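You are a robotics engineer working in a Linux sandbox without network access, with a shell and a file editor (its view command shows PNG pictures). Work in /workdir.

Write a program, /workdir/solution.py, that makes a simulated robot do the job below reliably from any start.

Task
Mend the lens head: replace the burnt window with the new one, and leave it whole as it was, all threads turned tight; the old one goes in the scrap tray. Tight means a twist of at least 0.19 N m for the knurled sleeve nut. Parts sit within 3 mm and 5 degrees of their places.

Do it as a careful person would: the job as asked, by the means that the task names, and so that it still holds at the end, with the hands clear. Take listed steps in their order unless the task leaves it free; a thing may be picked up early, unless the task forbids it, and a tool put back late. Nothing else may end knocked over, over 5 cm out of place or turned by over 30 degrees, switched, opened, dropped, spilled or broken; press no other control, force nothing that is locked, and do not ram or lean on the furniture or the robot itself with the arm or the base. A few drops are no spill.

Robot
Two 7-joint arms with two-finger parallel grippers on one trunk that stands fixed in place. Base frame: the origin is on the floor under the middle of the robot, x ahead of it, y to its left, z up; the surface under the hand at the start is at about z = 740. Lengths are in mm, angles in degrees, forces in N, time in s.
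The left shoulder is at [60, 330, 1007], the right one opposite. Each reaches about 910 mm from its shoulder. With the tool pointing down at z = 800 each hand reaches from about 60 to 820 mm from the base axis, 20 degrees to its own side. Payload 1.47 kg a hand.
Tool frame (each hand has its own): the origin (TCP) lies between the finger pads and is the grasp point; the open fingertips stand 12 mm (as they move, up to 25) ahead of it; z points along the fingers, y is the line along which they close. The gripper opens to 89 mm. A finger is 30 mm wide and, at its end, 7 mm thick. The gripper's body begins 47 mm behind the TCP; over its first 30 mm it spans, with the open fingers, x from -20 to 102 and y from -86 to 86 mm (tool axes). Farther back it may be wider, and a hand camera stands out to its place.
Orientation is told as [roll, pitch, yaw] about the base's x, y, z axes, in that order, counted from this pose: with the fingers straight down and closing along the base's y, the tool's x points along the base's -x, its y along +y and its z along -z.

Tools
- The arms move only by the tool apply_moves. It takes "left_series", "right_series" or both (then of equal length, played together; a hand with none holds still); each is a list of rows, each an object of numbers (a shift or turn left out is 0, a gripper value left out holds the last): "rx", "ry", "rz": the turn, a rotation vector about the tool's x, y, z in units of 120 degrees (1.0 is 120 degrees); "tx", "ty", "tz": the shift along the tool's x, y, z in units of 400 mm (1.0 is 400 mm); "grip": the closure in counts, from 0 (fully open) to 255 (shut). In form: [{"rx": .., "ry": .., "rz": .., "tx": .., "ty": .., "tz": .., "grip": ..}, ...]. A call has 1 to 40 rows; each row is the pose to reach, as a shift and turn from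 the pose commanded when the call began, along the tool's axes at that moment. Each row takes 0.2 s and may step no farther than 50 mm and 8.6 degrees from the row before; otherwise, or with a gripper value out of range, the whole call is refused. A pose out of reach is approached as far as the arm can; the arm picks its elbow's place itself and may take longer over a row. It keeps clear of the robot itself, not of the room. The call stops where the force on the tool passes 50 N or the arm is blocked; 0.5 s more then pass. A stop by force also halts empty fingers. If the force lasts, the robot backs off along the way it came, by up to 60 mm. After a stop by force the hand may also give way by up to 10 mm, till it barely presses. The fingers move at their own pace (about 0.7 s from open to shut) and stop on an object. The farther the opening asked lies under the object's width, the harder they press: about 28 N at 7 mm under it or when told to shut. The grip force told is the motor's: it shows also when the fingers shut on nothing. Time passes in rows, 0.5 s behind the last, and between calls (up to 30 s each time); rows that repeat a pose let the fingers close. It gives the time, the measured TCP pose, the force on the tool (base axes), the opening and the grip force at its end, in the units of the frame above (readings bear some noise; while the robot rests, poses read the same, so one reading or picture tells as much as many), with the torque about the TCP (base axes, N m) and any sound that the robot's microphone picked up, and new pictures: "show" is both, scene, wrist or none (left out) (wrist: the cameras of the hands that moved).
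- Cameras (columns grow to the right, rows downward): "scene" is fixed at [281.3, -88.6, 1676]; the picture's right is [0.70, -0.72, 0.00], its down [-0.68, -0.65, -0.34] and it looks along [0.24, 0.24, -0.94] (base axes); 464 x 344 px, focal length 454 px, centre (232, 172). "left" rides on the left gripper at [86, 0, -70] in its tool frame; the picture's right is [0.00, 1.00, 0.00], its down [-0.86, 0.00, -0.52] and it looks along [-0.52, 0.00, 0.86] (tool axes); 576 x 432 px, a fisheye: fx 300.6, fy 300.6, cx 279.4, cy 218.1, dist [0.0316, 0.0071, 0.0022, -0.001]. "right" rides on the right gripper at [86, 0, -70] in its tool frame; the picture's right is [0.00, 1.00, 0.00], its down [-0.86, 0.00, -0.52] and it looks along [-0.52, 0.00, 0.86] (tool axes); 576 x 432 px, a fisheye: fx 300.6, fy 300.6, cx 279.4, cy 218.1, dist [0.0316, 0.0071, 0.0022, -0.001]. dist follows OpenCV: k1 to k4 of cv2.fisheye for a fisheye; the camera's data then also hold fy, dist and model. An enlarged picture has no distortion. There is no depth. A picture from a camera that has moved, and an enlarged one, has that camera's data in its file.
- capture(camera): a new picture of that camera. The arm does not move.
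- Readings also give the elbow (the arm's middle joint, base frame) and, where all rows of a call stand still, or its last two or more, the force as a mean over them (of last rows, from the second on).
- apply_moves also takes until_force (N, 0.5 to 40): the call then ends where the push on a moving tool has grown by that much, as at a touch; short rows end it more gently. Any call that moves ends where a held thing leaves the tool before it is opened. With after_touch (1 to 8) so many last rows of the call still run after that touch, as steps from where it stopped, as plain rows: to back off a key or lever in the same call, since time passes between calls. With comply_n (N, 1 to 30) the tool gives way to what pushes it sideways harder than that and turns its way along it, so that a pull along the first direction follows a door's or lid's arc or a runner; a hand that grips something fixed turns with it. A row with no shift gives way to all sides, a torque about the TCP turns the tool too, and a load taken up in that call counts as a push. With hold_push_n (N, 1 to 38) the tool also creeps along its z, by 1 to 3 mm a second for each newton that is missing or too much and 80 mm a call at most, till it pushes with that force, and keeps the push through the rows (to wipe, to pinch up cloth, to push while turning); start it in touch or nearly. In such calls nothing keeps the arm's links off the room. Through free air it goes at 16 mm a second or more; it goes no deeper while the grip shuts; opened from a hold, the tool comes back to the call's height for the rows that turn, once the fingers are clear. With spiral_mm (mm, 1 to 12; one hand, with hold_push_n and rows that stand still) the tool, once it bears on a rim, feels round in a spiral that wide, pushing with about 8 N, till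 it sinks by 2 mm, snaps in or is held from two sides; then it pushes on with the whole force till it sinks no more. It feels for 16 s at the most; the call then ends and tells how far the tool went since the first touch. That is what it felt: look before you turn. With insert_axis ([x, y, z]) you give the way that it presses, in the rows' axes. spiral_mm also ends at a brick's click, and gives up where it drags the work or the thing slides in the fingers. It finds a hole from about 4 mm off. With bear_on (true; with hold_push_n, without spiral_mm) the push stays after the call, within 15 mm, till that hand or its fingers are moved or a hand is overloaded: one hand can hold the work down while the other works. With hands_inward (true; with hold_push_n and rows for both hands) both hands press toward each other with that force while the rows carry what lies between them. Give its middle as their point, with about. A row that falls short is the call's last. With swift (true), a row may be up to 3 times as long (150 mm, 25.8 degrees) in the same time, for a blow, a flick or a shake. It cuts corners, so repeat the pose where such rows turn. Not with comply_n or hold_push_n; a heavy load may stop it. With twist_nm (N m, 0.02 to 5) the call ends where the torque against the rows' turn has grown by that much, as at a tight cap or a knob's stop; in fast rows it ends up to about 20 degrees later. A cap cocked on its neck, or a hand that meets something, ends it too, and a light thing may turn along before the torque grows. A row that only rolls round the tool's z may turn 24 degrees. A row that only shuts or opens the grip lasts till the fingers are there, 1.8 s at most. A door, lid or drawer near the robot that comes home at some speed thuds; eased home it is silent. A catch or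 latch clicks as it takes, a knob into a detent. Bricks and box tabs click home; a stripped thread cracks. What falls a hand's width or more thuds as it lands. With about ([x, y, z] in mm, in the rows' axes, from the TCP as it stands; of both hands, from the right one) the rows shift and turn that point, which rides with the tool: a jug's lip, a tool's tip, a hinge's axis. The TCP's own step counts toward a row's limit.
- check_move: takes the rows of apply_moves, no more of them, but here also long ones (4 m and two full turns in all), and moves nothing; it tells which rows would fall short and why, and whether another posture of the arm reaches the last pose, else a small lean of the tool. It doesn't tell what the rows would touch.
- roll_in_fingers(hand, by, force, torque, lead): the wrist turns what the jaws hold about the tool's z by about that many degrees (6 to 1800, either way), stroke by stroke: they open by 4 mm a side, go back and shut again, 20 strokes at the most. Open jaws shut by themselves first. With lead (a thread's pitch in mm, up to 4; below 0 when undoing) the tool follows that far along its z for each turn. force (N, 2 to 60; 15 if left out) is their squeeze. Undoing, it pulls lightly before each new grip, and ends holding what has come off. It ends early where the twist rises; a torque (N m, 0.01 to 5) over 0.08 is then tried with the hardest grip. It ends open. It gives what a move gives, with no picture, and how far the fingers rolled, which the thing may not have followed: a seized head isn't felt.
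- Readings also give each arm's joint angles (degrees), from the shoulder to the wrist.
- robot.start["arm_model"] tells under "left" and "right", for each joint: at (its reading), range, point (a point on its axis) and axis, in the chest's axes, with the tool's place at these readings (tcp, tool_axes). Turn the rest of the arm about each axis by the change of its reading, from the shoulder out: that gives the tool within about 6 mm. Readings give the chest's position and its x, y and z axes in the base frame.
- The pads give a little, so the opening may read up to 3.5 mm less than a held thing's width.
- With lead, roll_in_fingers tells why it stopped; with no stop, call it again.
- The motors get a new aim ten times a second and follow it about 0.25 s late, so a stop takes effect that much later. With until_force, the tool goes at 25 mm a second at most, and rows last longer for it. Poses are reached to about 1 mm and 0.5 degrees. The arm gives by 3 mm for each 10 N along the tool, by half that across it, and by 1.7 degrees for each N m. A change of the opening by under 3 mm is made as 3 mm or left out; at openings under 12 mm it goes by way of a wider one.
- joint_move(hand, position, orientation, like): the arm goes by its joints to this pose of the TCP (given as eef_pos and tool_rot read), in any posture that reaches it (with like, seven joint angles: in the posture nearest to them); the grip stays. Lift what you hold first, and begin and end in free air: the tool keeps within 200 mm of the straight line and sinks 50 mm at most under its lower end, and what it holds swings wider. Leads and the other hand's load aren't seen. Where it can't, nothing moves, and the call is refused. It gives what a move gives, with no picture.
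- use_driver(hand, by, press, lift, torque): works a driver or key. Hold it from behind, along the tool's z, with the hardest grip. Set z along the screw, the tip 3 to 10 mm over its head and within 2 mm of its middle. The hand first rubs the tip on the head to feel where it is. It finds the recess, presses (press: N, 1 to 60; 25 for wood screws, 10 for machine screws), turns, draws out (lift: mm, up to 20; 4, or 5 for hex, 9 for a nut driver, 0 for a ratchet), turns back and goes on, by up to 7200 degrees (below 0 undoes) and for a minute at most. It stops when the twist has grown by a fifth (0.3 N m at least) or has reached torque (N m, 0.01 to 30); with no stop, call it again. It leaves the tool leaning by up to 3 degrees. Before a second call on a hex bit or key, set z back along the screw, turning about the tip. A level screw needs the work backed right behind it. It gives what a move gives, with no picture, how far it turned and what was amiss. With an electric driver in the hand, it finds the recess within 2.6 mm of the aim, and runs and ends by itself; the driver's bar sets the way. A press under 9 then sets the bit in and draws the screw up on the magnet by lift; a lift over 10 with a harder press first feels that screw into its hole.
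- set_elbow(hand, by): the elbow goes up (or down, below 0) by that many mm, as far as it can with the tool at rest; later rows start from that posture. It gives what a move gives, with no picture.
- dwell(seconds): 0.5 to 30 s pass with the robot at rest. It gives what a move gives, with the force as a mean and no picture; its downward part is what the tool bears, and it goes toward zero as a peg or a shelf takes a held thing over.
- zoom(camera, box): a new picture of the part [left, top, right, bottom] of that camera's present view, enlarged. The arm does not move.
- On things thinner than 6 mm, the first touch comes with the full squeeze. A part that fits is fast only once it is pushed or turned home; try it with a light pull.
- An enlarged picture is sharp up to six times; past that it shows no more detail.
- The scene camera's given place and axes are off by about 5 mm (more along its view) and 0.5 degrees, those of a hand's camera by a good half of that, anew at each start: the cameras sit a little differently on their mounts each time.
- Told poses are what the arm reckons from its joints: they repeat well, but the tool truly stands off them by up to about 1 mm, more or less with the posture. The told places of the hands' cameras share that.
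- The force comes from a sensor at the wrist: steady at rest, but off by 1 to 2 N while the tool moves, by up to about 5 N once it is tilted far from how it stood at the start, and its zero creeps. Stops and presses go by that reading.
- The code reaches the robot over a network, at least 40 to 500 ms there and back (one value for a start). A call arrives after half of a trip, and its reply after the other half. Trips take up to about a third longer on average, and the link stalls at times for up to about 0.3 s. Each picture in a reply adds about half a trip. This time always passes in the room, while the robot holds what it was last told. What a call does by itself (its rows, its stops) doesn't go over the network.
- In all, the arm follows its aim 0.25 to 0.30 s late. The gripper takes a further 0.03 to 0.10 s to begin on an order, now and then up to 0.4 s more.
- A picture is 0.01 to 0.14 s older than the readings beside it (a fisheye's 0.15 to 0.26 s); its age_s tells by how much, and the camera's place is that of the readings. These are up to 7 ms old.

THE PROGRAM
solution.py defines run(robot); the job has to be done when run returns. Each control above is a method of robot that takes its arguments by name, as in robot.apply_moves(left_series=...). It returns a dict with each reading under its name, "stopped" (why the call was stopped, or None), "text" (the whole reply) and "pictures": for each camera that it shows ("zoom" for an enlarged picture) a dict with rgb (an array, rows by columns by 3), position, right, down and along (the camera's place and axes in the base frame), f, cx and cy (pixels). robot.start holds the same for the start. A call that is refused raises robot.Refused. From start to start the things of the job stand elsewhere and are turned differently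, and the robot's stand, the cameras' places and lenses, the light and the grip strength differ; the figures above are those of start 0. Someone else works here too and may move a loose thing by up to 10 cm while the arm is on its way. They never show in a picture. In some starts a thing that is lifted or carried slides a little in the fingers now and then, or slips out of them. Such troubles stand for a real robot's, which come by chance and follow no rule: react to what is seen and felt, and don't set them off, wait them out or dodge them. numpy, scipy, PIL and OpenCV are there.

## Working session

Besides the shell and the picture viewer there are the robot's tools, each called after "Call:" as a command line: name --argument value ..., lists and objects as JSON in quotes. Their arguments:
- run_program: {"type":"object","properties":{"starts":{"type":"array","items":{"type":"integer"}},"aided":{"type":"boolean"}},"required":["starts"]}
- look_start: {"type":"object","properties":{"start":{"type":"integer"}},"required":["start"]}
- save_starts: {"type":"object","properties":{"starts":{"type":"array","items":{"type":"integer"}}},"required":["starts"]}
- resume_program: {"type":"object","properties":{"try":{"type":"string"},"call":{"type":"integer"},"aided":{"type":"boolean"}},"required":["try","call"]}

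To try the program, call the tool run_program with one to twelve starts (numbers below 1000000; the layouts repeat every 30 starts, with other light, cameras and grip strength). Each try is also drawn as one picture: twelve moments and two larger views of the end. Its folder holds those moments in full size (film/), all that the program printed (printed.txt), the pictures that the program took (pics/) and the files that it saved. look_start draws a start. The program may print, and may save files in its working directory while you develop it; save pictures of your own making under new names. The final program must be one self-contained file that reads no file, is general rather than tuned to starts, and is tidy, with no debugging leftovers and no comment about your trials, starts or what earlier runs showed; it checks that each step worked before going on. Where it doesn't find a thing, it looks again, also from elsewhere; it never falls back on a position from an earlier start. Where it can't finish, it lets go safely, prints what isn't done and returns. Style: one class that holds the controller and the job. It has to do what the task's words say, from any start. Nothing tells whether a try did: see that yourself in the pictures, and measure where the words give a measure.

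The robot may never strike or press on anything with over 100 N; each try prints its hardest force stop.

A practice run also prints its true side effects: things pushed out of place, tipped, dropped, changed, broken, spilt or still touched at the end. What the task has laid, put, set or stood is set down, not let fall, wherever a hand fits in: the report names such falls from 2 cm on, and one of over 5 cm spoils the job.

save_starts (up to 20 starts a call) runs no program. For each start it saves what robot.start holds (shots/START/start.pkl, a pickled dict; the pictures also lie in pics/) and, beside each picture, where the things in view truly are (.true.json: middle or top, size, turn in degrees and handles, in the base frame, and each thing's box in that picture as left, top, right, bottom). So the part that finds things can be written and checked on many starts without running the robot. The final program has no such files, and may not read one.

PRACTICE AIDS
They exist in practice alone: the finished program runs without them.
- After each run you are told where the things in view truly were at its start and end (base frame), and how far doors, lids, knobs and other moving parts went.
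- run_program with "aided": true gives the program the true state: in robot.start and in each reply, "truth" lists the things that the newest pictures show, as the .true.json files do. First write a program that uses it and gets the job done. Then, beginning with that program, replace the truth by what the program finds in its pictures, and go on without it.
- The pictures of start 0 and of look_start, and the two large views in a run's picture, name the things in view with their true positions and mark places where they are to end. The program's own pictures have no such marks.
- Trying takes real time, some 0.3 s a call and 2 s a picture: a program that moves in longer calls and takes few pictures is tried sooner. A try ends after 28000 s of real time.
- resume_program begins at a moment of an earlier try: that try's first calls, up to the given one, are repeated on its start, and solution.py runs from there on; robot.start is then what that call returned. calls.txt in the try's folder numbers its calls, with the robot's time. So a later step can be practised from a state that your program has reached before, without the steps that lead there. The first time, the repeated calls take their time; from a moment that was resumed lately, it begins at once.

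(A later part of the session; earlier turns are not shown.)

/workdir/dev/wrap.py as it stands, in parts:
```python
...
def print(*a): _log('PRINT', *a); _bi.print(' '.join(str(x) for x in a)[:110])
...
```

```bash
cd /workdir; sed -n 76,310p runs/015_start60/log.txt | grep -E "#|PRINT|DROP|uppermost|^ *> (unscrew|draw_off|close_in|park)" | sed -E "s/\['stopped in (row [0-9]+).*: the (force|torque).*'\]/STOP \1/" | cut -c1-200
```

```text
  #45 54.1 r 11  [515.9, 33.1, 925.3] [0.0, 0.0, 61.1] F [-0.1, 0.1, -0.1] Tz -0.01 gap 69.9 J7 133.7 el 1211  
  > close_in (right, <nut [515.   31.5 814.7] tilt 0.1 hd -159 m 0.89 err [-2.1  1.4 -0.3] truetilt 0>, grasp(yaw -60 pitch 0->0 end False depth 12 open 70 cost 4))
    #46 57.9 r 16  [514.7, 30.3, 851.8] [0.1, 0.1, 61.4] F [0.0, 0.1, 0.2] Tz 0.0 gap 69.9 J7 130.0 el 1190  
    #47 58.9 r 2  [514.8, 32.0, 852.7] [0.1, 0.1, 60.9] F [0.1, 0.0, 0.2] Tz -0.01 gap 69.9 J7 130.7 el 1190  
    #48 60.4 r 1 g255 [516.7, 30.5, 853.6] [-0.2, -0.1, 60.8] F [5.0, 0.6, -0.1] Tz -0.19 gap 54.0 J7 130.6 el 1190  
  #49 63.7 r 13  [516.8, 30.1, 854.8] [0.0, -0.5, 1.1] F [5.3, -1.6, -1.1] Tz -0.04 gap 54.0 J7 -145.8 el 1242  nut [517  30 842] t0
  #50 65.2 r 1 g68 [516.7, 30.2, 854.9] [0.1, -0.5, 1.2] F [-0.2, -0.2, 0.0] Tz -0.01 gap 65.1 J7 -145.9 el 1242  
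  #51 68.4 r 13  [514.7, 31.8, 855.2] [-0.3, -0.1, 65.0] F [0.1, -0.1, 0.0] Tz 0.0 gap 65.1 J7 127.7 el 1196  
  #52 69.9 r 1 g255 [516.4, 30.5, 855.4] [-0.4, -0.2, 64.8] F [4.3, -0.2, 0.6] Tz 0.03 gap 53.6 J7 127.7 el 1196  
  #53 73.1 r 13  [516.7, 30.1, 856.4] [-0.1, -0.2, 5.3] F [4.1, -1.1, 0.4] Tz -0.02 gap 53.6 J7 -149.4 el 1242  
  #54 74.1 r 1 g68 [514.4, 31.4, 855.4] [-0.1, -0.2, 5.4] F [-0.1, 0.0, 0.1] Tz 0.0 gap 64.8 J7 -149.2 el 1242  
  #55 77.5 r 13  [514.7, 31.4, 855.5] [-0.2, -0.1, 65.9] F [-0.1, -0.1, -0.3] Tz 0.0 gap 64.8 J7 126.9 el 1197  
  #56 79.0 r 1 g255 [516.0, 30.2, 856.0] [-0.4, -0.1, 65.6] F [2.4, -1.5, -0.1] Tz 0.03 gap 53.6 J7 127.1 el 1196  
  #57 82.3 r 13  [516.2, 30.6, 857.2] [-0.1, -0.4, 6.1] F [3.0, -3.6, -0.6] Tz -0.03 gap 53.3 J7 -150.2 el 1242  nut [517  30 844] t0
  #58 83.4 r 1 g68 [514.8, 32.2, 857.2] [-0.1, -0.5, 6.2] F [-0.1, 0.0, 0.1] Tz 0.0 gap 65.5 J7 -150.1 el 1242  
  #59 86.6 r 13  [514.8, 32.2, 856.8] [-0.1, -0.2, 65.7] F [-0.2, 0.0, -0.1] Tz 0.0 gap 65.5 J7 127.2 el 1198  
  #60 88.1 r 1 g255 [516.3, 30.5, 857.0] [-0.3, -0.2, 65.9] F [4.9, 0.5, -0.2] Tz -0.04 gap 53.3 J7 127.0 el 1198  
  #61 91.3 r 13  [517.9, 30.3, 858.2] [0.2, -0.8, 5.8] F [4.9, -1.7, -2.0] Tz -0.03 gap 52.2 J7 -150.3 el 1242  
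  #62 92.8 r 1 g68 [517.8, 30.4, 858.3] [0.2, -0.8, 5.9] F [0.2, 0.1, 0.1] Tz 0.0 gap 64.8 J7 -150.4 el 1242  
  #63 96.0 r 13  [514.8, 31.4, 858.0] [-0.2, 0.0, 65.1] F [0.3, -0.3, -0.1] Tz -0.01 gap 64.8 J7 127.8 el 1197  
  #64 97.5 r 1 g255 [516.2, 30.2, 858.5] [-0.4, 0.0, 65.3] F [1.8, -2.2, 1.6] Tz 0.02 gap 52.2 J7 127.7 el 1198  
  #65 100.7 r 13  [515.9, 30.6, 859.9] [0.0, -0.2, 5.4] F [1.7, -3.4, 1.6] Tz 0.0 gap 52.2 J7 -149.0 el 1243  nut [516  31 846] t0
  > draw_off (right, <nut [515.   31.5 821. ] tilt 0.0 hd 0 m 0.00>)
    #66 102.0 r 4  [514.8, 31.2, 862.3] [-0.3, -0.3, 5.8] F [1.2, -1.1, 0.3] Tz -0.01 gap 52.2 J7 -149.0 el 1244 STOP row 4 nut [515  31 849] t1
    #67 103.1 r 2  [516.0, 30.3, 859.9] [-0.2, -0.2, 5.7] F [0.4, -0.7, 0.1] Tz 0.0 gap 52.2 J7 -149.2 el 1243  nut [517  30 846] t0
  #68 104.1 r 1 g68 [516.5, 30.1, 860.0] [-0.2, -0.2, 5.7] F [0.0, -0.2, -0.1] Tz 0.0 gap 64.8 J7 -149.3 el 1243  
  #69 107.3 r 13  [515.8, 30.7, 860.0] [-0.2, 0.0, 66.1] F [-0.2, -0.1, -0.3] Tz 0.0 gap 64.8 J7 128.4 el 1204  
  #70 108.8 r 1 g255 [516.1, 30.0, 859.8] [-0.1, 0.1, 66.3] F [0.0, -0.2, 0.1] Tz -0.02 gap 52.2 J7 128.1 el 1204  
  #71 112.5 r 13  [517.1, 28.6, 860.7] [-0.1, -0.3, 6.0] F [1.8, -2.4, 0.0] Tz -0.32 gap 53.6 J7 -149.4 el 1243  nut [518  28 846] t0; head [518  28 791] t0
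  > draw_off (right, <nut [515.   31.5 822.2] tilt 0.0 hd 0 m 0.00>)
    DROP <nut [515.   31.5 822.2] tilt 0.0 hd -21 m 0.00> 2 4
    #72 113.8 r 4  [516.7, 29.9, 862.0] [0.0, -0.4, 6.0] F [0.2, 0.2, 0.1] Tz 0.0 gap 62.2 J7 -149.2 el 1244 STOP row 3 
PRINT Taking stock again: dropped on purpose 2
  #74 117.2 r 6  [516.5, 30.2, 951.3] [-0.2, -0.2, 6.5] F [0.1, -0.1, 0.0] Tz -0.01 gap 62.2 J7 -148.9 el 1258  
  #75 118.2 r 1 g54 [516.5, 30.2, 951.2] [-0.2, -0.2, 6.5] F [0.0, -0.1, 0.1] Tz -0.01 gap 69.9 J7 -149.0 el 1258  
    #76 119.4 r 3  [516.1, 30.7, 951.3] [0.0, -0.2, -45.2] F [-0.2, 0.5, 0.3] Tz 0.0 gap 69.9 J7 -99.4 el 1258  
    #77 120.4 r 2  [515.1, 30.6, 945.9] [0.0, -0.3, -45.0] F [0.0, -0.2, 0.2] Tz 0.01 gap 69.9 J7 -99.6 el 1258  
      #79 121.7 r 2  [515.6, 31.1, 965.7] [0.0, -0.3, -45.0] F [0.3, 0.1, 0.1] Tz 0.0 gap 69.9 J7 -99.4 el 1258  
      #80 123.3 r 5  [440.3, -40.6, 1041.8] [0.3, -0.1, -14.7] F [0.2, -0.1, 0.0] Tz 0.0 gap 69.9 J7 -128.1 el 1299  
    #83 126.4 r 5  [515.8, 28.6, 945.1] [-0.2, 0.3, -45.4] F [-0.2, -0.2, 0.0] Tz 0.0 gap 69.9 J7 -99.2 el 1258  
    < uppermost (view19) = <nut [516.1  30.  820.9] tilt 0.4 hd -120 m 0.89 err [-1.9  1.9 -0.1] truetilt 0> cpu 0.5
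    #85 129.1 r 6  [506.6, 30.2, 1022.7] [-0.1, -0.2, -7.1] F [-0.2, -0.2, -0.2] Tz 0.0 gap 69.9 J7 -134.6 el 1265  
> unscrew ()
    #89 132.8 r 6  [515.5, 29.7, 929.6] [-0.1, 0.0, -45.2] F [0.2, -0.5, -0.1] Tz -0.01 gap 69.9 J7 -99.5 el 1256  
  #92 136.5 r 11  [515.4, 29.3, 930.1] [0.0, 0.1, 65.1] F [0.1, 0.2, -0.2] Tz 0.0 gap 69.9 J7 136.3 el 1235  
  > close_in (right, <nut [516.2  29.8 820.7] tilt 0.2 hd -129 m 0.87 err [-1.8  1.7 -0.3] truetilt 0>, grasp(yaw -45 pitch 0->0 end False depth 12 open 70 cost 4))
    #93 140.3 r 16  [516.2, 29.5, 858.0] [0.0, 0.2, 65.3] F [-0.2, 0.0, 0.0] Tz 0.0 gap 69.9 J7 133.6 el 1219  
    #94 142.0 r 1 g255 [517.5, 28.7, 858.9] [-0.2, 0.0, 65.1] F [2.4, -1.8, 0.2] Tz 0.01 gap 53.6 J7 133.7 el 1219  
  #95 145.7 r 13  [516.1, 31.0, 860.5] [0.0, 0.1, 5.2] F [0.9, 2.4, 1.3] Tz -0.08 gap 53.6 J7 -144.8 el 1242  nut [517  31 846] t0; head [517  31 791] t0
  > draw_off (right, <nut [516.2  29.8 822. ] tilt 0.0 hd 0 m 0.00>)
    #96 147.0 r 4  [516.1, 31.0, 860.5] [0.0, 0.1, 5.2] F [0.1, 0.4, 0.1] Tz -0.01 gap 53.6 J7 -144.8 el 1242 STOP row 3 
    #97 148.0 r 2  [516.1, 31.0, 860.5] [0.0, 0.1, 5.2] F [1.6, 3.1, 0.0] Tz -0.03 gap 53.6 J7 -144.8 el 1242  
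  #98 149.0 r 1 g68 [516.0, 29.6, 860.4] [0.0, 0.1, 5.2] F [-0.3, 0.3, 0.0] Tz -0.01 gap 64.8 J7 -144.9 el 1243  
  #99 152.3 r 13  [516.8, 29.2, 861.0] [0.1, -0.2, 70.3] F [0.1, -0.4, -0.2] Tz 0.0 gap 64.8 J7 130.0 el 1224  
  #100 153.8 r 1 g255 [516.1, 29.6, 861.1] [0.1, -0.2, 70.5] F [-0.1, -0.4, 0.1] Tz -0.01 gap 52.9 J7 130.0 el 1223  
  #101 157.6 r 13  [517.2, 28.5, 861.4] [-0.1, 0.3, 9.7] F [1.3, -2.5, 0.1] Tz -0.51 gap 53.3 J7 -149.0 el 1242  nozzle [516  28 868] t0; nut [517  28 846] t0; head [517  28 791] t0
  > draw_off (right, <nut [516.2  29.8 823.2] tilt 0.0 hd 0 m 0.00>)
    #102 158.8 r 4  [517.1, 28.5, 861.4] [-0.1, 0.3, 10.2] F [0.6, -1.9, 0.4] Tz -0.04 gap 53.3 J7 -149.5 el 1242 STOP row 3 
    #103 159.8 r 2  [517.1, 28.5, 861.4] [-0.1, 0.3, 10.2] F [1.2, -2.2, 0.2] Tz 0.0 gap 53.3 J7 -149.5 el 1242  
  #104 160.8 r 1 g68 [516.4, 30.0, 861.7] [0.0, 0.3, 10.7] F [0.1, 0.0, 0.2] Tz 0.0 gap 64.8 J7 -149.8 el 1242  
  #105 164.1 r 13  [516.5, 29.8, 862.0] [0.2, 0.3, 70.4] F [0.3, -0.2, 0.1] Tz 0.01 gap 64.8 J7 130.5 el 1224  
  #106 165.6 r 1 g255 [517.0, 29.8, 861.5] [-0.1, 0.1, 70.4] F [1.7, -2.0, -0.2] Tz 0.01 gap 53.3 J7 130.6 el 1223  
  #107 169.3 r 13  [515.9, 33.4, 864.3] [0.2, 0.0, 10.4] F [1.0, 3.8, -1.1] Tz -0.49 gap 53.6 J7 -148.9 el 1242  nozzle [514  32 868] t0; nut [515  33 846] t0; head [515  33 791] t0
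  > draw_off (right, <nut [516.2  29.8 824.5] tilt 0.0 hd 0 m 0.00>)
    #108 170.6 r 4  [515.5, 33.1, 864.0] [0.1, 0.2, 10.5] F [-0.8, -1.0, -1.5] Tz -0.08 gap 53.6 J7 -149.0 el 1242 STOP row 3 
    #109 171.6 r 2  [515.5, 33.1, 864.0] [0.1, 0.2, 10.5] F [-1.9, -1.0, -2.3] Tz -0.04 gap 53.6 J7 -149.0 el 1242  
  #110 172.6 r 1 g68 [516.6, 32.9, 865.1] [0.2, -0.1, 10.4] F [-0.2, -0.1, 0.0] Tz -0.01 gap 65.1 J7 -149.0 el 1242  
  #111 175.8 r 13  [517.0, 32.4, 865.1] [-0.1, -0.3, 71.2] F [0.5, -0.1, -0.3] Tz -0.01 gap 65.1 J7 130.3 el 1226  
  #112 177.4 r 1 g255 [514.5, 34.1, 865.1] [0.2, -0.2, 71.5] F [-4.5, -0.2, 1.5] Tz -0.06 gap 53.6 J7 130.3 el 1226  
  #113 181.1 r 13  [516.2, 32.7, 865.7] [0.0, -0.1, 11.2] F [0.6, -2.8, 0.2] Tz -0.23 gap 54.0 J7 -149.3 el 1243  nozzle [516  33 868] t0; nut [517  33 846] t0; head [517  33 791] t0
  > draw_off (right, <nut [516.2  29.8 825.7] tilt 0.0 hd 0 m 0.00>)
    #114 182.4 r 4  [516.1, 32.8, 865.7] [-0.2, -0.1, 11.3] F [1.4, -1.1, 0.1] Tz 0.03 gap 54.0 J7 -149.2 el 1243 STOP row 3 
    #115 183.4 r 2  [516.1, 32.8, 865.7] [-0.2, -0.1, 11.3] F [0.9, -1.8, 0.3] Tz 0.03 gap 54.0 J7 -149.2 el 1243  
PRINT Taking stock again: the sleeve nut does not come off
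  #116 184.4 r 1 g56 [516.3, 33.4, 866.1] [0.3, 0.2, 11.3] F [0.2, -0.1, 0.2] Tz -0.01 gap 69.2 J7 -149.6 el 1242  
  #117 186.2 r 6  [515.6, 33.3, 951.0] [0.3, 0.1, 11.3] F [0.0, -0.1, 0.2] Tz 0.0 gap 69.2 J7 -150.0 el 1257  
    #118 187.6 r 4  [516.0, 32.9, 950.8] [0.1, 0.2, -75.2] F [0.2, -0.1, 0.0] Tz 0.0 gap 69.2 J7 -66.2 el 1258  
    #119 188.7 r 2  [516.8, 30.7, 947.2] [-0.3, 0.0, -74.9] F [-0.2, 0.0, 0.0] Tz 0.0 gap 69.2 J7 -66.7 el 1256  
    < uppermost (view24) = <nut [515.   33.9 820.3] tilt 0.2 hd -162 m 0.87 err [-2.   0.9 -0.7] truetilt 0> cpu 0.5
    #121 190.7 r 3  [516.5, 30.8, 947.3] [-0.2, 0.0, -22.2] F [0.0, 0.0, 0.1] Tz 0.0 gap 69.2 J7 -117.7 el 1257  
    #122 191.9 r 3  [504.6, 33.2, 1021.9] [-0.1, 0.0, -22.5] F [-0.3, -0.2, 0.0] Tz -0.02 gap 69.2 J7 -116.6 el 1264  
> unscrew ()
    #126 194.8 r 3  [504.7, 33.9, 1022.1] [0.1, 0.2, -75.1] F [0.0, 0.1, 0.7] Tz -0.01 gap 69.2 J7 -65.2 el 1266  
    #127 196.3 r 4  [514.7, 32.0, 928.6] [0.0, 0.1, -74.9] F [0.0, -0.2, 0.2] Tz -0.01 gap 69.2 J7 -66.9 el 1255  
  #130 199.6 r 10  [515.4, 32.5, 929.0] [0.0, 0.0, 67.9] F [-0.3, -0.1, 0.1] Tz -0.02 gap 69.2 J7 141.1 el 1249  
  > close_in (right, <nut [515.2  33.8 821. ] tilt 0.2 hd -154 m 0.89 err [-1.8  0.8 -0. ] truetilt 0>, grasp(yaw -75 pitch 0->0 end False depth 12 open 70 cost 4))
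    #131 203.2 r 15  [514.9, 34.1, 859.1] [0.1, 0.2, 68.1] F [-0.2, 0.0, 0.0] Tz -0.01 gap 69.2 J7 138.6 el 1233  
    #132 204.7 r 1 g255 [516.7, 33.6, 859.7] [-0.1, 0.0, 67.8] F [3.7, -0.4, 0.6] Tz 0.01 gap 54.0 J7 138.7 el 1232  
  #133 208.5 r 13  [514.6, 35.9, 860.5] [0.2, 0.1, 8.7] F [1.0, 2.7, 0.1] Tz 0.02 gap 53.3 J7 -142.4 el 1238  nozzle [512  35 868] t0; nut [513  36 846] t0; head [513  36 791] t0
  > draw_off (right, <nut [515.2  33.8 822.2] tilt 0.0 hd 0 m 0.00>)
    #134 209.7 r 4  [514.4, 35.7, 860.4] [0.2, 0.0, 8.5] F [-0.2, 1.3, 0.2] Tz 0.0 gap 52.5 J7 -142.2 el 1239 STOP row 3 
    #135 210.7 r 2  [514.4, 35.7, 860.4] [0.3, -0.1, 8.5] F [0.3, 3.9, 0.0] Tz -0.02 gap 52.5 J7 -142.2 el 1239  
  #136 211.7 r 1 g68 [515.0, 33.8, 860.5] [0.0, 0.4, 8.0] F [0.1, -0.1, 0.1] Tz -0.01 gap 65.1 J7 -141.9 el 1238  
  #137 214.9 r 13  [515.1, 34.0, 860.6] [0.1, -0.1, 76.0] F [-0.2, -0.2, -0.1] Tz -0.01 gap 65.1 J7 131.1 el 1235  
  #138 216.5 r 1 g255 [512.7, 35.1, 860.9] [0.3, 0.1, 76.4] F [-3.7, 0.0, 1.2] Tz -0.04 gap 53.3 J7 131.1 el 1235  
  #139 219.8 r 13  [513.7, 38.6, 862.9] [0.3, 0.0, 16.4] F [0.2, 6.0, -1.7] Tz -0.21 gap 53.6 J7 -148.7 el 1237  nozzle [508  36 868] t0; nut [508  37 846] t0; head [508  37 791] t0
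  > draw_off (right, <nut [515.2  33.8 823.5] tilt 0.0 hd 0 m 0.00>)
    #140 221.1 r 4  [513.6, 38.6, 862.9] [0.2, 0.0, 16.6] F [0.5, 0.3, -1.0] Tz 0.02 gap 53.6 J7 -148.8 el 1237 STOP row 3 
    #141 222.1 r 2  [513.6, 38.6, 862.9] [0.2, 0.0, 16.6] F [0.0, 0.1, -0.3] Tz 0.03 gap 53.6 J7 -148.8 el 1237  
  #142 223.1 r 1 g68 [513.7, 38.6, 862.9] [0.2, 0.0, 16.5] F [-0.2, 0.0, 0.0] Tz -0.02 gap 64.8 J7 -148.8 el 1237  
  #143 226.3 r 13  [513.2, 38.3, 863.1] [0.2, -0.3, 77.5] F [-0.8, -0.2, 0.4] Tz -0.01 gap 65.1 J7 131.7 el 1237  
  #144 227.8 r 1 g255 [508.3, 40.9, 863.4] [0.6, -0.2, 77.8] F [-9.0, 1.1, 2.6] Tz -0.01 gap 54.0 J7 131.8 el 1238  
  #145 231.1 r 13  [509.0, 37.1, 864.1] [0.1, 0.8, 17.8] F [-9.9, -6.2, 4.8] Tz -0.05 gap 52.2 J7 -149.8 el 1238  nut [510  37 847] t1
  > draw_off (right, <nut [515.2  33.8 824.7] tilt 0.0 hd 0 m 0.00>)
    #146 232.5 r 4  [510.5, 37.8, 868.5] [0.2, 0.6, 17.9] F [-4.8, -1.5, -2.3] Tz 0.0 gap 52.2 J7 -150.1 el 1239  nozzle [511  37 868] t1; nut [511  38 851] t1
  > park (right)
    #148 234.3 r 5  [512.5, 38.2, 943.0] [0.3, 0.0, 17.8] F [-0.1, 0.2, -1.1] Tz -0.01 gap 52.2 J7 -151.5 el 1253  nut [514  38 926] t0
    DROP <nut [519.2  35.2 903.7] tilt 0.8 hd -148 m 0.00> 0 3
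    #149 235.7 r 3 g82 [512.9, 38.6, 942.8] [-0.1, 0.2, -52.2] F [-0.2, 0.0, 0.1] Tz -0.01 gap 60.7 J7 -84.2 el 1254  nozzle [508  37 868] t0; nut [509  37 846] t0
PRINT Taking stock again: dropped on purpose 1
  #151 238.3 r 2  [512.7, 37.9, 950.9] [-0.1, 0.2, -52.0] F [-0.2, -0.2, 0.2] Tz -0.02 gap 60.7 J7 -84.5 el 1256  
  #152 239.7 r 1 g54 [512.7, 37.9, 950.9] [-0.1, 0.2, -52.0] F [-0.3, -0.2, 0.4] Tz -0.02 gap 69.6 J7 -84.5 el 1256  
    #153 241.1 r 4  [515.5, 34.4, 946.7] [0.0, 0.2, -30.0] F [-0.3, 0.1, 0.1] Tz -0.01 gap 69.6 J7 -106.0 el 1254  
    < uppermost (view29) = <nut [507.3  38.2 820.5] tilt 0.2 hd -114 m 0.90 err [-1.7  1.1 -0.5] truetilt 0> cpu 0.5
    #155 243.6 r 5  [496.6, 37.4, 1022.0] [0.1, -0.4, 0.0] F [-0.2, 0.3, 0.4] Tz -0.02 gap 69.6 J7 -134.4 el 1266  
> unscrew ()
    #159 247.1 r 5  [507.1, 37.9, 929.3] [0.0, -0.1, -30.0] F [0.2, 0.1, 0.1] Tz -0.02 gap 69.6 J7 -104.5 el 1255  
  #162 250.6 r 11  [507.6, 37.4, 929.4] [0.1, 0.0, 75.2] F [-0.1, 0.2, 0.2] Tz -0.01 gap 69.6 J7 139.5 el 1256  
  > close_in (right, <nut [507.   38.  820.9] tilt 0.2 hd -115 m 0.87 err [-2.1  0.9 -0.1] truetilt 0>, grasp(yaw -30 pitch 0->0 end False depth 12 open 70 cost 4))
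    #163 254.4 r 16  [506.8, 38.1, 858.8] [0.1, 0.0, 75.6] F [-0.2, -0.2, 0.3] Tz -0.02 gap 69.6 J7 138.2 el 1242  
    #164 256.2 r 1 g255 [508.8, 37.3, 859.7] [0.0, 0.0, 75.3] F [2.9, -0.3, 0.5] Tz 0.0 gap 52.5 J7 138.4 el 1242  
  #165 259.9 r 13  [505.8, 42.4, 861.4] [0.3, -0.3, 15.8] F [1.1, 5.4, 0.3] Tz -0.09 gap 53.6 J7 -143.0 el 1235  nozzle [502  40 868] t0; nut [502  41 846] t0; head [502  41 791] t0
  > draw_off (right, <nut [507.   38.  822.2] tilt 0.0 hd 0 m 0.00>)
    #166 261.3 r 4  [505.7, 40.1, 867.9] [0.2, 0.1, 15.5] F [-1.2, 2.3, -1.5] Tz -0.01 gap 53.6 J7 -143.2 el 1236  nut [502  39 853] t0
  > park (right)
    #168 263.2 r 5  [506.4, 38.4, 939.7] [0.0, 0.0, 15.3] F [-0.4, 0.0, -1.1] Tz -0.01 gap 53.6 J7 -145.3 el 1251  nut [503  37 925] t0
    #169 264.2 r 2  [506.6, 38.6, 939.5] [0.0, 0.1, -30.0] F [-0.3, -0.4, -1.5] Tz 0.0 gap 53.6 J7 -102.4 el 1253  nut [504  40 924] t0
    #170 266.0 r 6  [401.8, 70.1, 938.3] [0.0, 0.1, -29.8] F [-0.3, 0.2, -0.8] Tz -0.01 gap 53.6 J7 -94.5 el 1280  nut [399  72 924] t0
    #171 268.0 r 7  [401.0, 69.4, 825.5] [-0.3, -0.3, -30.3] F [-0.1, 0.0, -1.1] Tz -0.01 gap 53.6 J7 -88.4 el 1256  nut [398  71 811] t1
      #173 269.5 r 2  [403.9, 63.3, 824.5] [0.2, 0.0, -29.8] F [-0.2, 0.1, -1.3] Tz -0.01 gap 53.6 J7 -90.0 el 1258  nut [401  65 810] t0
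      #174 271.5 r 7  [404.5, 63.7, 797.3] [0.2, 0.0, -29.8] F [-0.4, 0.0, -0.8] Tz 0.0 gap 53.6 J7 -88.4 el 1247  nut [401  66 783] t0
      #175 273.3 r 8  [404.7, 63.4, 792.3] [0.2, 0.0, -29.8] F [-0.5, -0.7, 0.2] Tz 0.01 gap 53.6 J7 -88.1 el 1245 STOP row 6 nut [402  65 777] t0
        #176 274.3 r 1 g58 [404.6, 63.4, 792.3] [0.2, 0.0, -29.8] F [-0.4, -0.2, 0.3] Tz 0.0 gap 68.8 J7 -88.1 el 1245  
        #177 276.1 r 6  [404.2, 63.0, 857.3] [0.2, 0.0, -29.8] F [-0.2, 0.0, 0.2] Tz 0.0 gap 69.2 J7 -91.7 el 1266  
```

```bash
cd /workdir; cat > dev/u1.py <<'EOF'
import sys,glob,re,numpy as np
for f in sorted(glob.glob('runs/%s/log.txt'%sys.argv[1])):
    L=open(f).read().split('\n')
    try: i=next(k for k,l in enumerate(L) if l.startswith('> unscrew'))
    except StopIteration: continue
    out=[];n=0
    mt=[l for l in L[:i] if 'mount' in l]
    for l in L[i+1:]:
        if l.startswith('> ') or '> park' in l or 'PRINT' in l: break
        if '> draw_off' in l: n+=1
        m=re.search(r'#\d+ [\d.]+ r (\d+) (g\d+)? \[(.*?)\] \[(.*?)\] F \[(.*?)\] Tz (\S+)',l)
        if m and (m[2]=='g255' or m[1]=='13' and 'gap 5' in l):
            F=np.array(eval(m[5])); out.append('%s%.0f'%('s' if m[2] else 'r',np.hypot(*F[:2])))
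    e=''
    if mt:
        m=re.search(r'head \[(.*?)\] true \[(.*?)\]',mt[-1])
        if m: e=(np.array(m[1].split(),float)-eval('['+m[2]+']'))[:2].round(1)
    print(f.split('/')[1],n,e,' '.join(out))
EOF
python dev/u1.py '01[2-5]_*'
```

```text
012_start1 2 [ 0.5 -0.1] s0 r3 s0 r3 s0 r2 s0 r2 s0 r0
012_start7 2 [ 0.7 -0.1] s3 r4 s3 r4 s3 r3 s3 r4 s3 r3
013_start0 1 [-0.9  1.3] s3 r4 s4 r4 s5 r5 s4 r3 s3 r3
013_start1 1 [ 0.6 -0.4] s3 r3 s0 r3 s0 r2 s0 r2 s0 r0
013_start2 1 [-0.8  1. ] s1 r0 s0 r3 s0 r2 s0 r1 s0 r0
013_start3 1 [-1.8  0.8] s3 r4 s6 r5 s3 r5 s3 r5 s4 r4
013_start30 1 [ 0.7 -2.4] s3 r4 s3 r3 s3 r3 s3 r3 s3 r3
013_start35 1 [-0.5  1.3] s3 r5 s3 r5 s3 r5 s3 r4 s3 r3
013_start37 1 [ 1.5 -0.9] s0 r4 s0 r5 s1 r5 s1 r4 s3 r1
013_start4 1 [-1.1 -0.7] s3 r1 s3 r3 s3 r3 s3 r2 s2 r1
013_start5 1 [-2.3 -0.7] s3 r2 s4 r3 s4 r3 s3 r3 s4 r3
013_start6 1 [-1.3  0.4] s2 r8 s3 r4 s3 r7 s3 r4 s3 r4
013_start8 1 [ 0.3 -1.8] s3 r3 s2 r3 s2 r3 s2 r4 s2 r3
013_start9 1 [ 0.3 -0.6] s3 r3 s3 r2 s3 r3 s3 r0 s0 r0
014_start1 1 [ 0.6 -0.3] s0 r1 s0 r1 s0 r0 s0 r1 s0 r0
014_start2 1 [-1.1  1.3] s3 r3 s4 r3 s4 r2 s3 r3 s4 r3
014_start3 1 [-1.7  0.5] s3 r4 s3 r5 s4 r4 s3 r4 s4 r3
014_start5 1 [-2.5 -0.8] s3 r3 s4 r4 s3 r2 s4 r3 s5 r4
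014_start6 3 [-1.3  0.3] s7 r5 s4 r6 s5 r10 s9 r3 s4 r2
014_start7 1 [ 0.8 -0.1] s3 r3 s3 r3 s3 r3 s3 r2 s2 r3
014_start8 2 [ 0.2 -1.9] s2 r2 s3 r3 s1 r2 s1 r2 s0 r1
015_start10 1 [-1.2 -0.4] s1 r2 s1 r2 s0 r1 s0 r2 s0 r1
015_start11 1 [-1.5  0.5] s4 r3 s3 r3 s3 r4 s3 r4 s4 r0
015_start12 1 [2.3 0.9] s5 r4 s4 r5 s4 r6 s4 r5 s6 r5
015_start13 1 [-0.9  1.3] s3 r4 s3 r3 s3 r3 s3 r3 s3 r3
015_start14 1 [-0.2  1.7] s4 r5 s3 r6 s3 r5 s3 r6 s3 r4
015_start15 2 [1.8 0. ] s3 r2 s2 r3 s2 r3 s2 r2 s2 r0
015_start16 1 [-1.   0.7] s3 r4 s3 r3 s3 r3 s2 r2 s3 r1
015_start17 3 [0.8 1.6] s3 r5 s4 r4 s3 r5 s3 r4 s3 r4
015_start18 1 [-0.4 -0.9] s0 r0 s0 r0 s0 r1 s0 r1 s0 r0
015_start19 2 [ 1.  -1.7] s1 r3 s0 r2 s0 r3 s0 r2 s0 r2
015_start60 2 [-1.9  1.5] s5 r6 s4 r4 s3 r5 s5 r5 s3 r4 s0 r3
015_start61 1 [-0.3 -0.1] s3 r2 s3 r4 s3 r5 s3 r1 s3 r1
```

```bash
cd /workdir; sed -n 470,526p runs/015_start60/log.txt | sed -E "s/\['stopped in (row [0-9]+).*: the (force|torque).*'\]/STOP \1/" | cut -c1-220
```

```text
  < pick  = grasp(yaw -60 pitch 0->0 end False depth 12 open 57 cost 4) cpu 0.6
  > lower_onto_head (right)
    #252 365.1 r 5  [571.3, -101.5, 874.7] [0.0, 0.1, -60.0] F [-0.5, -0.1, 0.1] Tz -0.02 gap 40.3 J7 -87.1 el 1252  new [ 573 -104  856] t0
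    #253 367.6 r 9  [501.3, 42.0, 874.4] [0.0, 0.1, -59.9] F [-0.4, 0.2, -0.2] Tz 0.01 gap 40.3 J7 -69.4 el 1241  new [503  40 856] t0
    #254 368.6 r 2  [501.7, 42.0, 870.5] [0.0, 0.1, -60.0] F [-0.2, 0.1, 0.2] Tz 0.0 gap 40.3 J7 -69.2 el 1241  new [503  40 852] t0
    > check_load (right)
      recognise view56 <new [501.2  40.9 842.4] tilt 0.2 hd -150 m 0.72 err [-1.8  0.9 -0.6] truetilt 0> colour True least 0.42
    load [-0.8 -1.  28.1] [ 0.1 -0.2]
    recognise view57 <body+neck [500.6  41.8 752. ] tilt 0.4 hd 124 m 0.85 err [-1.5  0.9  0. ] truetilt 0> colour True least 0.42
    #257 370.4 r 2  [501.1, 42.7, 862.1] [0.0, 0.0, -60.0] F [-0.5, 0.0, 0.2] Tz 0.0 gap 40.3 J7 -68.8 el 1239  new [503  41 844] t0
    #258 372.5 r 7  [501.0, 43.2, 852.9] [0.0, 0.0, -60.0] F [-0.6, -0.1, 0.8] Tz -0.01 gap 40.3 J7 -68.5 el 1235 STOP row 7 new [503  41 835] t0
  < lower_onto_head  = True cpu 0.6
  > let_go (right)
    #259 373.5 r 1 g96 [501.0, 43.2, 852.8] [0.0, 0.0, -60.0] F [-0.6, -0.1, 0.3] Tz 0.0 gap 55.5 J7 -68.5 el 1235  
    #260 374.9 r 4  [501.0, 43.1, 886.1] [0.0, 0.0, -60.0] F [-0.5, 0.0, 0.1] Tz -0.02 gap 55.5 J7 -69.5 el 1244  
  > inspect (right)
    #261 376.1 r 3  [500.7, 42.2, 946.4] [0.0, 0.0, -60.0] F [-0.2, 0.2, 0.2] Tz -0.01 gap 55.5 J7 -71.2 el 1255  
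    recognise view58 <body [501.5  41.5 749.4] tilt 0.0 hd 69 m 0.94 err [-0.5  0.5 -2.6] truetilt 0> colour True least 0.58
      recognise view58 <new [501.2  42.1 819.9] tilt 4.7 hd -64 m 0.83 err [-1.4  0.4 -5.1] truetilt 0> colour True least 0.58
      recognise view58 <neck [499.4  43.8 816.3] tilt 10.3 hd -53 m 0.82> colour False least 0.58
PRINT Taking stock again: what sits on the head is not to be made out
> empty_hand ()
  #263 378.3 r 2  [500.7, 42.4, 951.2] [0.0, 0.0, -60.0] F [-0.6, 0.0, 0.2] Tz 0.0 gap 55.5 J7 -71.3 el 1256  
  #264 379.3 r 1 g54 [500.7, 42.3, 951.1] [0.0, 0.0, -60.0] F [-0.4, 0.0, 0.4] Tz 0.0 gap 70.3 J7 -71.3 el 1256  
> take_stock ()
  > inspect (right)
    #265 380.5 r 3  [501.2, 41.8, 946.4] [0.0, 0.0, -45.0] F [-0.4, -0.2, 0.5] Tz 0.01 gap 70.3 J7 -85.5 el 1254  
    recognise view59 <body [501.1  41.3 750. ] tilt 0.0 hd 147 m 0.99 err [-0.9  0.3 -2. ] truetilt 0> colour True least 0.58
      recognise view59 <new [502.3  41.5 818.3] tilt 3.7 hd -73 m 0.82 err [-0.5 -0.1 -6.7] truetilt 0> colour True least 0.58
      recognise view59 <neck [498.9  43.2 815.8] tilt 11.0 hd -39 m 0.84> colour False least 0.58
PRINT Taking stock again: what sits on the head is not to be made out
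> empty_hand ()
  #267 382.7 r 2  [501.0, 41.8, 952.3] [0.0, 0.0, -45.1] F [-0.6, -0.1, 0.1] Tz 0.0 gap 70.3 J7 -85.5 el 1255  
> take_stock ()
  > inspect (right)
    #268 384.3 r 5  [501.2, 41.6, 945.9] [-0.1, 0.0, -75.0] F [-0.7, -0.1, 0.3] Tz 0.01 gap 70.3 J7 -57.0 el 1256  
    recognise view60 <body [500.7  41.7 750.7] tilt 0.0 hd 118 m 0.96 err [-1.3  0.7 -1.3] truetilt 0> colour True least 0.58
      recognise view60 <new [501.1  41.5 824.3] tilt 1.0 hd 140 m 0.84 err [-2.   0.7 -0.7] truetilt 0> colour True least 0.58
    < uppermost (view60) = <new [501.1  41.5 824.3] tilt 1.0 hd 140 m 0.84 err [-2.   0.7 -0.7] truetilt 0> cpu 0.5
  stack ('body', 'neck', 'new') askew None head [500.6  41.9 751.5] loose (<nut [399.8  66.3 752.6] tilt 0.2 hd 146 m 0.95 err [-2.3  1.3  0.6] truetilt 0>, <ring+nozzle [420.5 -39.2 751.1] tilt 0.4 hd 100 m 0.83 err [-1
  > survey ((nut, nozzle, ring))
    #270 386.2 r 3  [501.0, 42.2, 946.3] [0.0, 0.0, -22.3] F [-0.4, 0.1, 0.0] Tz 0.0 gap 70.3 J7 -107.0 el 1252  
    #271 387.5 r 3  [490.4, 41.0, 1021.6] [0.1, -0.1, -22.3] F [-0.4, 0.0, 0.5] Tz 0.0 gap 70.3 J7 -108.2 el 1264  
    < map_tray (view61) = True cpu 0.3
    tray namespace(floor=array([523.5, 274.5, 755.5]), yaw=np.float64(90.0)) [527.0, 275.0, 766.0]
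    > spot (right, view61, nut, <nut [399.8  66.3 752.6] tilt 0.2 hd 146 m 0.95 err [-2.3  1.3  0.6] truetilt 0>)
      < likely_places (view61, nut) = ([396.   63.  751.5], [429.   51.  751.5], [420.   90.  751.5], [423.  -21.  751.5], [372.   36.  751.5] ..) cpu 0.3
      > identify (view62, nut, [399.5  66.3 771.5], 751.5, (<body+neck+new [500.6  41.9 751.5] tilt 0.0 hd 0 m 0.00>, <burnt [526.2 274.9 755. ] tilt 0.2 hd -21 m 0.93 err [-0.8 -0.1 -1. ] truetilt 0>))
        recognise view62 <nut [399.9  66.2 752.6] tilt 0.2 hd -175 m 0.95 err [-2.2  1.2  0.6] truetilt 0> colour True least 0.58
      < identify  = <nut [399.9  66.2 752.6] tilt 0.2 hd -175 m 0.95 err [-2.2  1.2  0.6] truetilt 0> cpu 0.3
    > spot (right, view61, nozzle, <ring+nozzle [420.5 -39.2 751.1] tilt 0.4 hd 100 m 0.83 err [-1.6 -0.1 -0.9] truetilt 0>)
      < likely_places (view61, nozzle) = ([420.  -45.  751.5], [432.  -12.  751.5], [396.  -18.  751.5], [387.  -57.  751.5]) cpu 0.3
      > identify (view63, nozzle, [420.5 -40.3 771.5], 751.5, (<body+neck+new [500.6  41.9 751.5] tilt 0.0 hd 0 m 0.00>, <burnt [526.2 274.9 755. ] tilt 0.2 hd -21 m 0.93 err [-0.8 -0.1 -1. ] truetilt 0>, <nut [399.9  66
        recognise view63 <nozzle [420.5 -39.3 763.3] tilt 0.3 hd 103 m 0.89 err [-2.6  0.8 -0.7] truetilt 0> colour True least 0.58
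      < identify  = <nozzle [420.5 -39.3 763.3] tilt 0.3 hd 103 m 0.89 err [-2.6  0.8 -0.7] truetilt 0> cpu 0.3
      recognise view63 <ring+nozzle [420.4 -39.4 751.3] tilt 0.3 hd 86 m 0.85 err [-1.6 -0.3 -0.7] truetilt 0> colour True least 0.58
stack ('body', 'neck', 'new') askew None head [500.6  41.9 751.5] loose (<burnt [526.2 274.9 755. ] tilt 0.2 hd -21 m 0.93 err [-0.8 -0.1 -1. ] truetilt 0>, <nut [399.9  66.2 752.6] tilt 0.2 hd -175 m 0.95 err [-2.2  1.2
```

```bash
cd /workdir; grep -l "left the tool" runs/*/log.txt runs/*/printed.txt 2>/dev/null; for f in $(grep -l "left the tool" runs/*/log.txt); do echo "== $f"; grep -B4 -A1 -m1 "left the tool" $f | cut -c1-260; done
```

```text
runs/014_start5/log.txt
runs/014_start7/log.txt
runs/015_start10/log.txt
runs/015_start11/log.txt
runs/015_start12/log.txt
runs/015_start16/log.txt
runs/010_start0/printed.txt
runs/010_start5/printed.txt
runs/014_start5/printed.txt
runs/014_start7/printed.txt
runs/015_start10/printed.txt
runs/015_start11/printed.txt
runs/015_start12/printed.txt
runs/015_start16/printed.txt
== runs/014_start5/log.txt
    < free_place (right, 0) = ([300.   30.  751.4], R(yaw -30 pitch 0.0)) cpu 0.1
    #54 96.1 r 5  [415.0, 30.2, 938.7] [0.3, -0.4, 19.6] F [0.2, 0.0, -1.2] Tz 0.0 gap 52.0 J7 -152.3 el 1290  nut [415  31 926] t1
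    #55 97.5 r 3  [414.8, 29.5, 938.1] [0.3, -0.4, -29.9] F [0.1, 0.0, -1.1] Tz 0.01 gap 52.0 J7 -102.7 el 1290  nut [415  29 926] t1
    #56 99.7 r 7  [300.3, 29.8, 938.6] [0.0, 0.0, -29.9] F [0.3, 0.0, -1.2] Tz 0.0 gap 52.0 J7 -95.5 el 1303  nut [301  30 926] t0
    #57 102.3 r 7  [300.2, 29.1, 827.0] [0.0, 0.0, -30.0] F [0.0, -1.1, 2.2] Tz 0.01 gap 0.0 J7 -91.3 el 1293 ['stopped in row 7 (right hand): the held thing left the tool; the commanded pose is now the'] nut [302  30 777] t0
PRINT Taking stock again: the right hand was stopped: stopped in row 7 (right hand): the held thing left the tool; the commanded pose is now the measured one
== runs/014_start7/log.txt
      < reaches (right, [ 392.9 -228.2  779.3], R(yaw -135 pitch 65.0)) = True cpu 0.0
    < free_place (right, 65) = ([ 408.  -213.   751.6], R(yaw -135 pitch 65.0)) cpu 0.1
    #213 389.0 r 5  [387.5, -261.0, 876.1] [-0.1, -25.1, -24.7] F [-0.1, 0.5, -0.2] Tz -0.03 gap 40.3 J7 -111.3 el 1287  burnt [ 393 -264  855] t180
    #214 391.1 r 5  [387.8, -261.8, 876.1] [0.3, 0.3, -24.7] F [-0.3, 0.3, -0.3] Tz -0.01 gap 40.3 J7 -139.3 el 1301  burnt [ 384 -260  854] t155
    #215 393.1 r 5  [387.6, -262.3, 875.8] [-0.2, 0.2, -135.6] F [-0.3, 0.2, 0.2] Tz -0.01 gap 30.1 J7 -34.1 el 1300 ['heard: thud', 'stopped in row 5 (right hand): the held thing left the tool; the commanded pose is now the'] burnt [ 417 -316  761] t0
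PRINT Taking stock again: the right hand was stopped: stopped in row 5 (right hand): the held thing left the tool; the commanded pose is now the measured one
== runs/015_start10/log.txt
      #103 182.4 l 4  [516.3, 79.4, 860.0] [-0.1, 0.2, 84.8] F [0.1, -0.2, -0.5] Tz 0.0 gap 40.7 J7 -69.9 el 1272  burnt [516  80 842] t0
    < draw_off  = True cpu 0.0
  < pick  = grasp(yaw 85 pitch 0->0 end False depth 12 open 57 cost 5) cpu 1.4
  #104 183.7 l 2  [515.7, 79.5, 875.6] [-0.1, 0.2, 84.8] F [-0.1, 0.0, -0.9] Tz -0.01 gap 40.7 J7 -69.5 el 1275  burnt [516  80 858] t0
  #105 185.8 l 13  [519.4, 206.4, 875.9] [-0.1, 0.3, 84.8] F [0.2, -0.3, -0.1] Tz -0.01 gap 0.0 J7 -82.7 el 1290 ['stopped in row 7 (left hand): the held thing left the tool; the commanded pose is now the '] burnt [538 179 761] t0
PRINT Taking stock again: the left hand was stopped: stopped in row 7 (left hand): the held thing left the tool; the commanded pose is now the measured one
== runs/015_start11/log.txt
      #129 187.0 r 7  [484.6, -204.1, 779.3] [-0.1, 0.0, -34.9] F [0.1, -0.5, 0.3] Tz 0.0 gap 57.2 J7 -102.2 el 1257  
      #130 188.0 r 2  [484.0, -205.3, 779.4] [-0.1, -0.1, -34.9] F [0.1, -0.5, 0.2] Tz 0.0 gap 57.2 J7 -102.4 el 1257  
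      #131 189.8 r 1 g255 [484.1, -205.2, 779.7] [-0.1, -0.1, -34.9] F [0.2, -0.3, 0.0] Tz 0.01 gap 40.4 J7 -102.4 el 1258  
    > draw_off (right, <new [ 484.6 -204.9  752.2] tilt 0.3 hd -116 m 0.73 err [-1.5  1.   0.2] truetilt 0>)
      #132 191.6 r 4  [485.7, -205.5, 790.0] [-0.2, -0.1, -34.9] F [-0.4, -1.0, 0.7] Tz 0.01 gap 29.2 J7 -103.6 el 1260 ['stopped in row 4 (right hand): the held thing left the tool; the commanded pose is now the'] 
PRINT Taking stock again: the right hand was stopped: stopped in row 4 (right hand): the held thing left the tool; the commanded pose is now the measured one
== runs/015_start12/log.txt
    < free_place (right, 0) = ([453.  -51.  752.3], R(yaw -30 pitch 0.0)) cpu 0.1
    #52 85.3 r 5  [569.0, -19.9, 940.3] [0.4, 0.0, 36.9] F [-0.1, 0.3, -1.5] Tz -0.01 gap 52.1 J7 -152.2 el 1128  nozzle [569 -20 868] t0; nut [569 -20 928] t0
    #53 86.5 r 3  [569.3, -19.6, 940.2] [0.3, 0.0, -29.6] F [-0.2, 0.1, -1.4] Tz 0.0 gap 52.1 J7 -87.3 el 1149  
    #54 88.5 r 7  [451.7, -49.9, 938.9] [0.0, 0.2, -30.2] F [-0.3, 0.1, -1.3] Tz 0.0 gap 52.1 J7 -74.6 el 1171  nut [452 -50 926] t0
    #55 91.1 r 7  [452.5, -50.1, 827.5] [-0.1, -0.3, -30.1] F [0.1, 0.1, -0.2] Tz 0.0 gap 0.0 J7 -70.8 el 1138 ['stopped in row 7 (right hand): the held thing left the tool; the commanded pose is now the'] nut [452 -50 777] t0
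PRINT Taking stock again: the right hand was stopped: stopped in row 7 (right hand): the held thing left the tool; the commanded pose is now the measured one
== runs/015_start16/log.txt
      #164 328.7 r 4  [520.7, -187.0, 787.5] [0.3, -0.1, -4.7] F [-0.2, -0.2, -0.5] Tz 0.01 gap 40.8 J7 -171.5 el 1262  new [ 522 -188  769] t0
    < draw_off  = True cpu 0.0
  < pick  = grasp(yaw -5 pitch 0->0 end False depth 12 open 57 cost 9) cpu 0.6
  > lower_onto_head (right)
    #165 330.8 r 6  [520.8, -186.6, 876.0] [0.0, 0.0, -4.8] F [-0.6, 0.0, -0.4] Tz 0.01 gap 19.2 J7 -163.6 el 1287 ['stopped in row 6 (right hand): the held thing left the tool; the commanded pose is now the'] new [ 518 -189  761] t0
PRINT Taking stock again: the right hand was stopped: stopped in row 6 (right hand): the held thing left the tool; the commanded pose is now the measured one
```

```bash
cd /workdir; ls runs | wc -l; ls runs | cut -d_ -f1 | uniq -c; ls runs/015_start60 | head -20; grep -n -E "PRINT|DROP" runs/015_start1[1279]/log.txt runs/015_start16/log.txt | cut -c1-170
```

```text
60
      1 002
      1 003
      1 004
      1 005
      1 006
      1 007
      1 008
      3 009
     12 010
      1 011
      3 012
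     12 013
     10 014
     12 015
calls.txt
film
film.png
log.txt
pics
printed.txt
solution.py
v001.pkl
v002.pkl
v003.pkl
v004.pkl
v005.pkl
v006.pkl
v007.pkl
v008.pkl
v009.pkl
v010.pkl
v011.pkl
v012.pkl
v013.pkl
runs/015_start11/log.txt:85:    DROP <nut [407.6 -68.5 899.6] tilt 0.2 hd -4 m 0.00> 2 5
runs/015_start11/log.txt:87:PRINT Taking stock again: dropped on purpose 2
runs/015_start11/log.txt:145:    DROP <ring+nozzle [515.  -70.4 860.6] tilt 0.3 hd -136 m 0.00> 1 4
runs/015_start11/log.txt:148:PRINT Taking stock again: dropped on purpose 1
runs/015_start11/log.txt:275:PRINT Taking stock again: the right hand was stopped: stopped in row 4 (right hand): the held thing left the tool; the commanded pose is now 
runs/015_start11/log.txt:396:      DROP <ring [ 373.  -255.1  873.7] tilt 155.0 hd -41 m 0.00> 4 7
runs/015_start11/log.txt:398:PRINT Taking stock again: dropped on purpose 0
runs/015_start11/log.txt:498:PRINT Taking stock again: no hand finds a way to take the copper nozzle
runs/015_start11/log.txt:532:PRINT Taking stock again: no hand finds a way to take the copper nozzle
runs/015_start11/log.txt:564:PRINT Taking stock again: no hand finds a way to take the copper nozzle
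runs/015_start11/log.txt:598:PRINT Taking stock again: no hand finds a way to take the copper nozzle
runs/015_start11/log.txt:604:  PRINT Not done: the head is not whole; the sleeve nut is not tightened on the new window
runs/015_start12/log.txt:88:PRINT Taking stock again: the right hand was stopped: stopped in row 7 (right hand): the held thing left the tool; the commanded pose is now t
runs/015_start12/log.txt:148:PRINT Taking stock again: the right hand was stopped: stopped in row 7 (right hand): the held thing left the tool; the commanded pose is now 
runs/015_start12/log.txt:249:    DROP <burnt [579.  223.2 788.6] tilt 0.1 hd 172 m 0.00> 2 5
runs/015_start12/log.txt:251:PRINT Taking stock again: dropped on purpose 2
runs/015_start12/log.txt:397:PRINT Taking stock again: the right hand does not reach its pose
runs/015_start12/log.txt:405:    DROP <ring [447.2  51.8 817.9] tilt 51.1 hd -34 m 0.00> 3 6
runs/015_start12/log.txt:407:PRINT Taking stock again: dropped on purpose 1
runs/015_start12/log.txt:535:PRINT Taking stock again: the air ring is not where it was
runs/015_start12/log.txt:601:PRINT Taking stock again: the air ring is not where it was
runs/015_start12/log.txt:670:PRINT Taking stock again: the air ring is not where it was
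runs/015_start12/log.txt:738:PRINT Taking stock again: the air ring is not where it was
runs/015_start12/log.txt:747:  PRINT Not done: the head is not whole; the sleeve nut is not tightened on the new window
runs/015_start17/log.txt:138:    DROP <ring+nozzle [465.3  82.5 859.8] tilt 0.2 hd 16 m 0.00> 4 7
runs/015_start17/log.txt:140:PRINT Taking stock again: dropped on purpose 2
runs/015_start17/log.txt:224:  DROP <burnt [466.7  80.1 847.2] tilt 0.1 hd -55 m 0.00> 3 6
runs/015_start17/log.txt:226:PRINT Taking stock again: dropped on purpose 1
runs/015_start17/log.txt:312:      DROP <burnt [481.6 186.5 863.7] tilt 179.8 hd -170 m 0.00> 9 12
runs/015_start17/log.txt:315:PRINT Taking stock again: dropped on purpose 0
runs/015_start17/log.txt:440:PRINT Taking stock again: the right hand finds no way to take the burnt window
runs/015_start17/log.txt:648:PRINT Taking stock again: the copper nozzle is not where it was
runs/015_start17/log.txt:700:PRINT Taking stock again: the fingers met something on the way to the copper nozzle
runs/015_start17/log.txt:748:PRINT Taking stock again: the fingers met something on the way to the copper nozzle
runs/015_start17/log.txt:797:PRINT Taking stock again: the fingers met something on the way to the copper nozzle
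runs/015_start17/log.txt:845:PRINT Taking stock again: the fingers met something on the way to the copper nozzle
runs/015_start17/log.txt:853:  PRINT Not done: the head is not whole; the sleeve nut is not tightened on the new window
runs/015_start19/log.txt:89:    DROP <nut [416.3 -71.4 898.5] tilt 0.1 hd 96 m 0.00> 2 5
runs/015_start19/log.txt:92:PRINT Taking stock again: dropped on purpose 2
runs/015_start19/log.txt:473:    DROP <ring+nozzle [299.9 -68.9 859.3] tilt 0.3 hd 133 m 0.00> 1 4
runs/015_start19/log.txt:475:PRINT Taking stock again: dropped on purpose 1
runs/015_start19/log.txt:561:PRINT Taking stock again: no hand finds a way to take the air ring
runs/015_start19/log.txt:663:PRINT Taking stock again: the air ring is not to be found
runs/015_start19/log.txt:755:PRINT Taking stock again: no hand finds a way to take the air ring
runs/015_start19/log.txt:857:PRINT Taking stock again: the air ring is not to be found
runs/015_start19/log.txt:1100:PRINT Taking stock again: the sleeve nut is not to be found
runs/015_start19/log.txt:1301:PRINT Taking stock again: the sleeve nut is not to be found
runs/015_start19/log.txt:1499:PRINT Taking stock again: the sleeve nut is not to be found
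runs/015_start19/log.txt:1691:PRINT Taking stock again: the sleeve nut is not to be found
runs/015_start19/log.txt:1697:  PRINT Not done: the head is not whole; the sleeve nut is not tightened on the new window
runs/015_start16/log.txt:85:    DROP <nut [515.9 -69.  901. ] tilt 0.1 hd -108 m 0.00> 2 5
runs/015_start16/log.txt:87:PRINT Taking stock again: dropped on purpose 2
runs/015_start16/log.txt:146:    DROP <ring+nozzle [515.3 -69.3 860.6] tilt 0.1 hd 133 m 0.00> 2 5
runs/015_start16/log.txt:148:PRINT Taking stock again: dropped on purpose 1
runs/015_start16/log.txt:269:    DROP <burnt [526.1 172.  831.8] tilt 0.3 hd 7 m 0.00> 0 3
runs/015_start16/log.txt:271:PRINT Taking stock again: dropped on purpose 0
runs/015_start16/log.txt:381:PRINT Taking stock again: the right hand was stopped: stopped in row 6 (right hand): the held thing left the tool; the commanded pose is now 
runs/015_start16/log.txt:505:PRINT Taking stock again: no hand finds a way to take the air ring
runs/015_start16/log.txt:578:PRINT Taking stock again: no hand finds a way to take the air ring
runs/015_start16/log.txt:646:PRINT Taking stock again: no hand finds a way to take the air ring
runs/015_start16/log.txt:716:PRINT Taking stock again: no hand finds a way to take the air ring
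runs/015_start16/log.txt:722:  PRINT Not done: the head is not whole; the sleeve nut is not tightened on the new window
```

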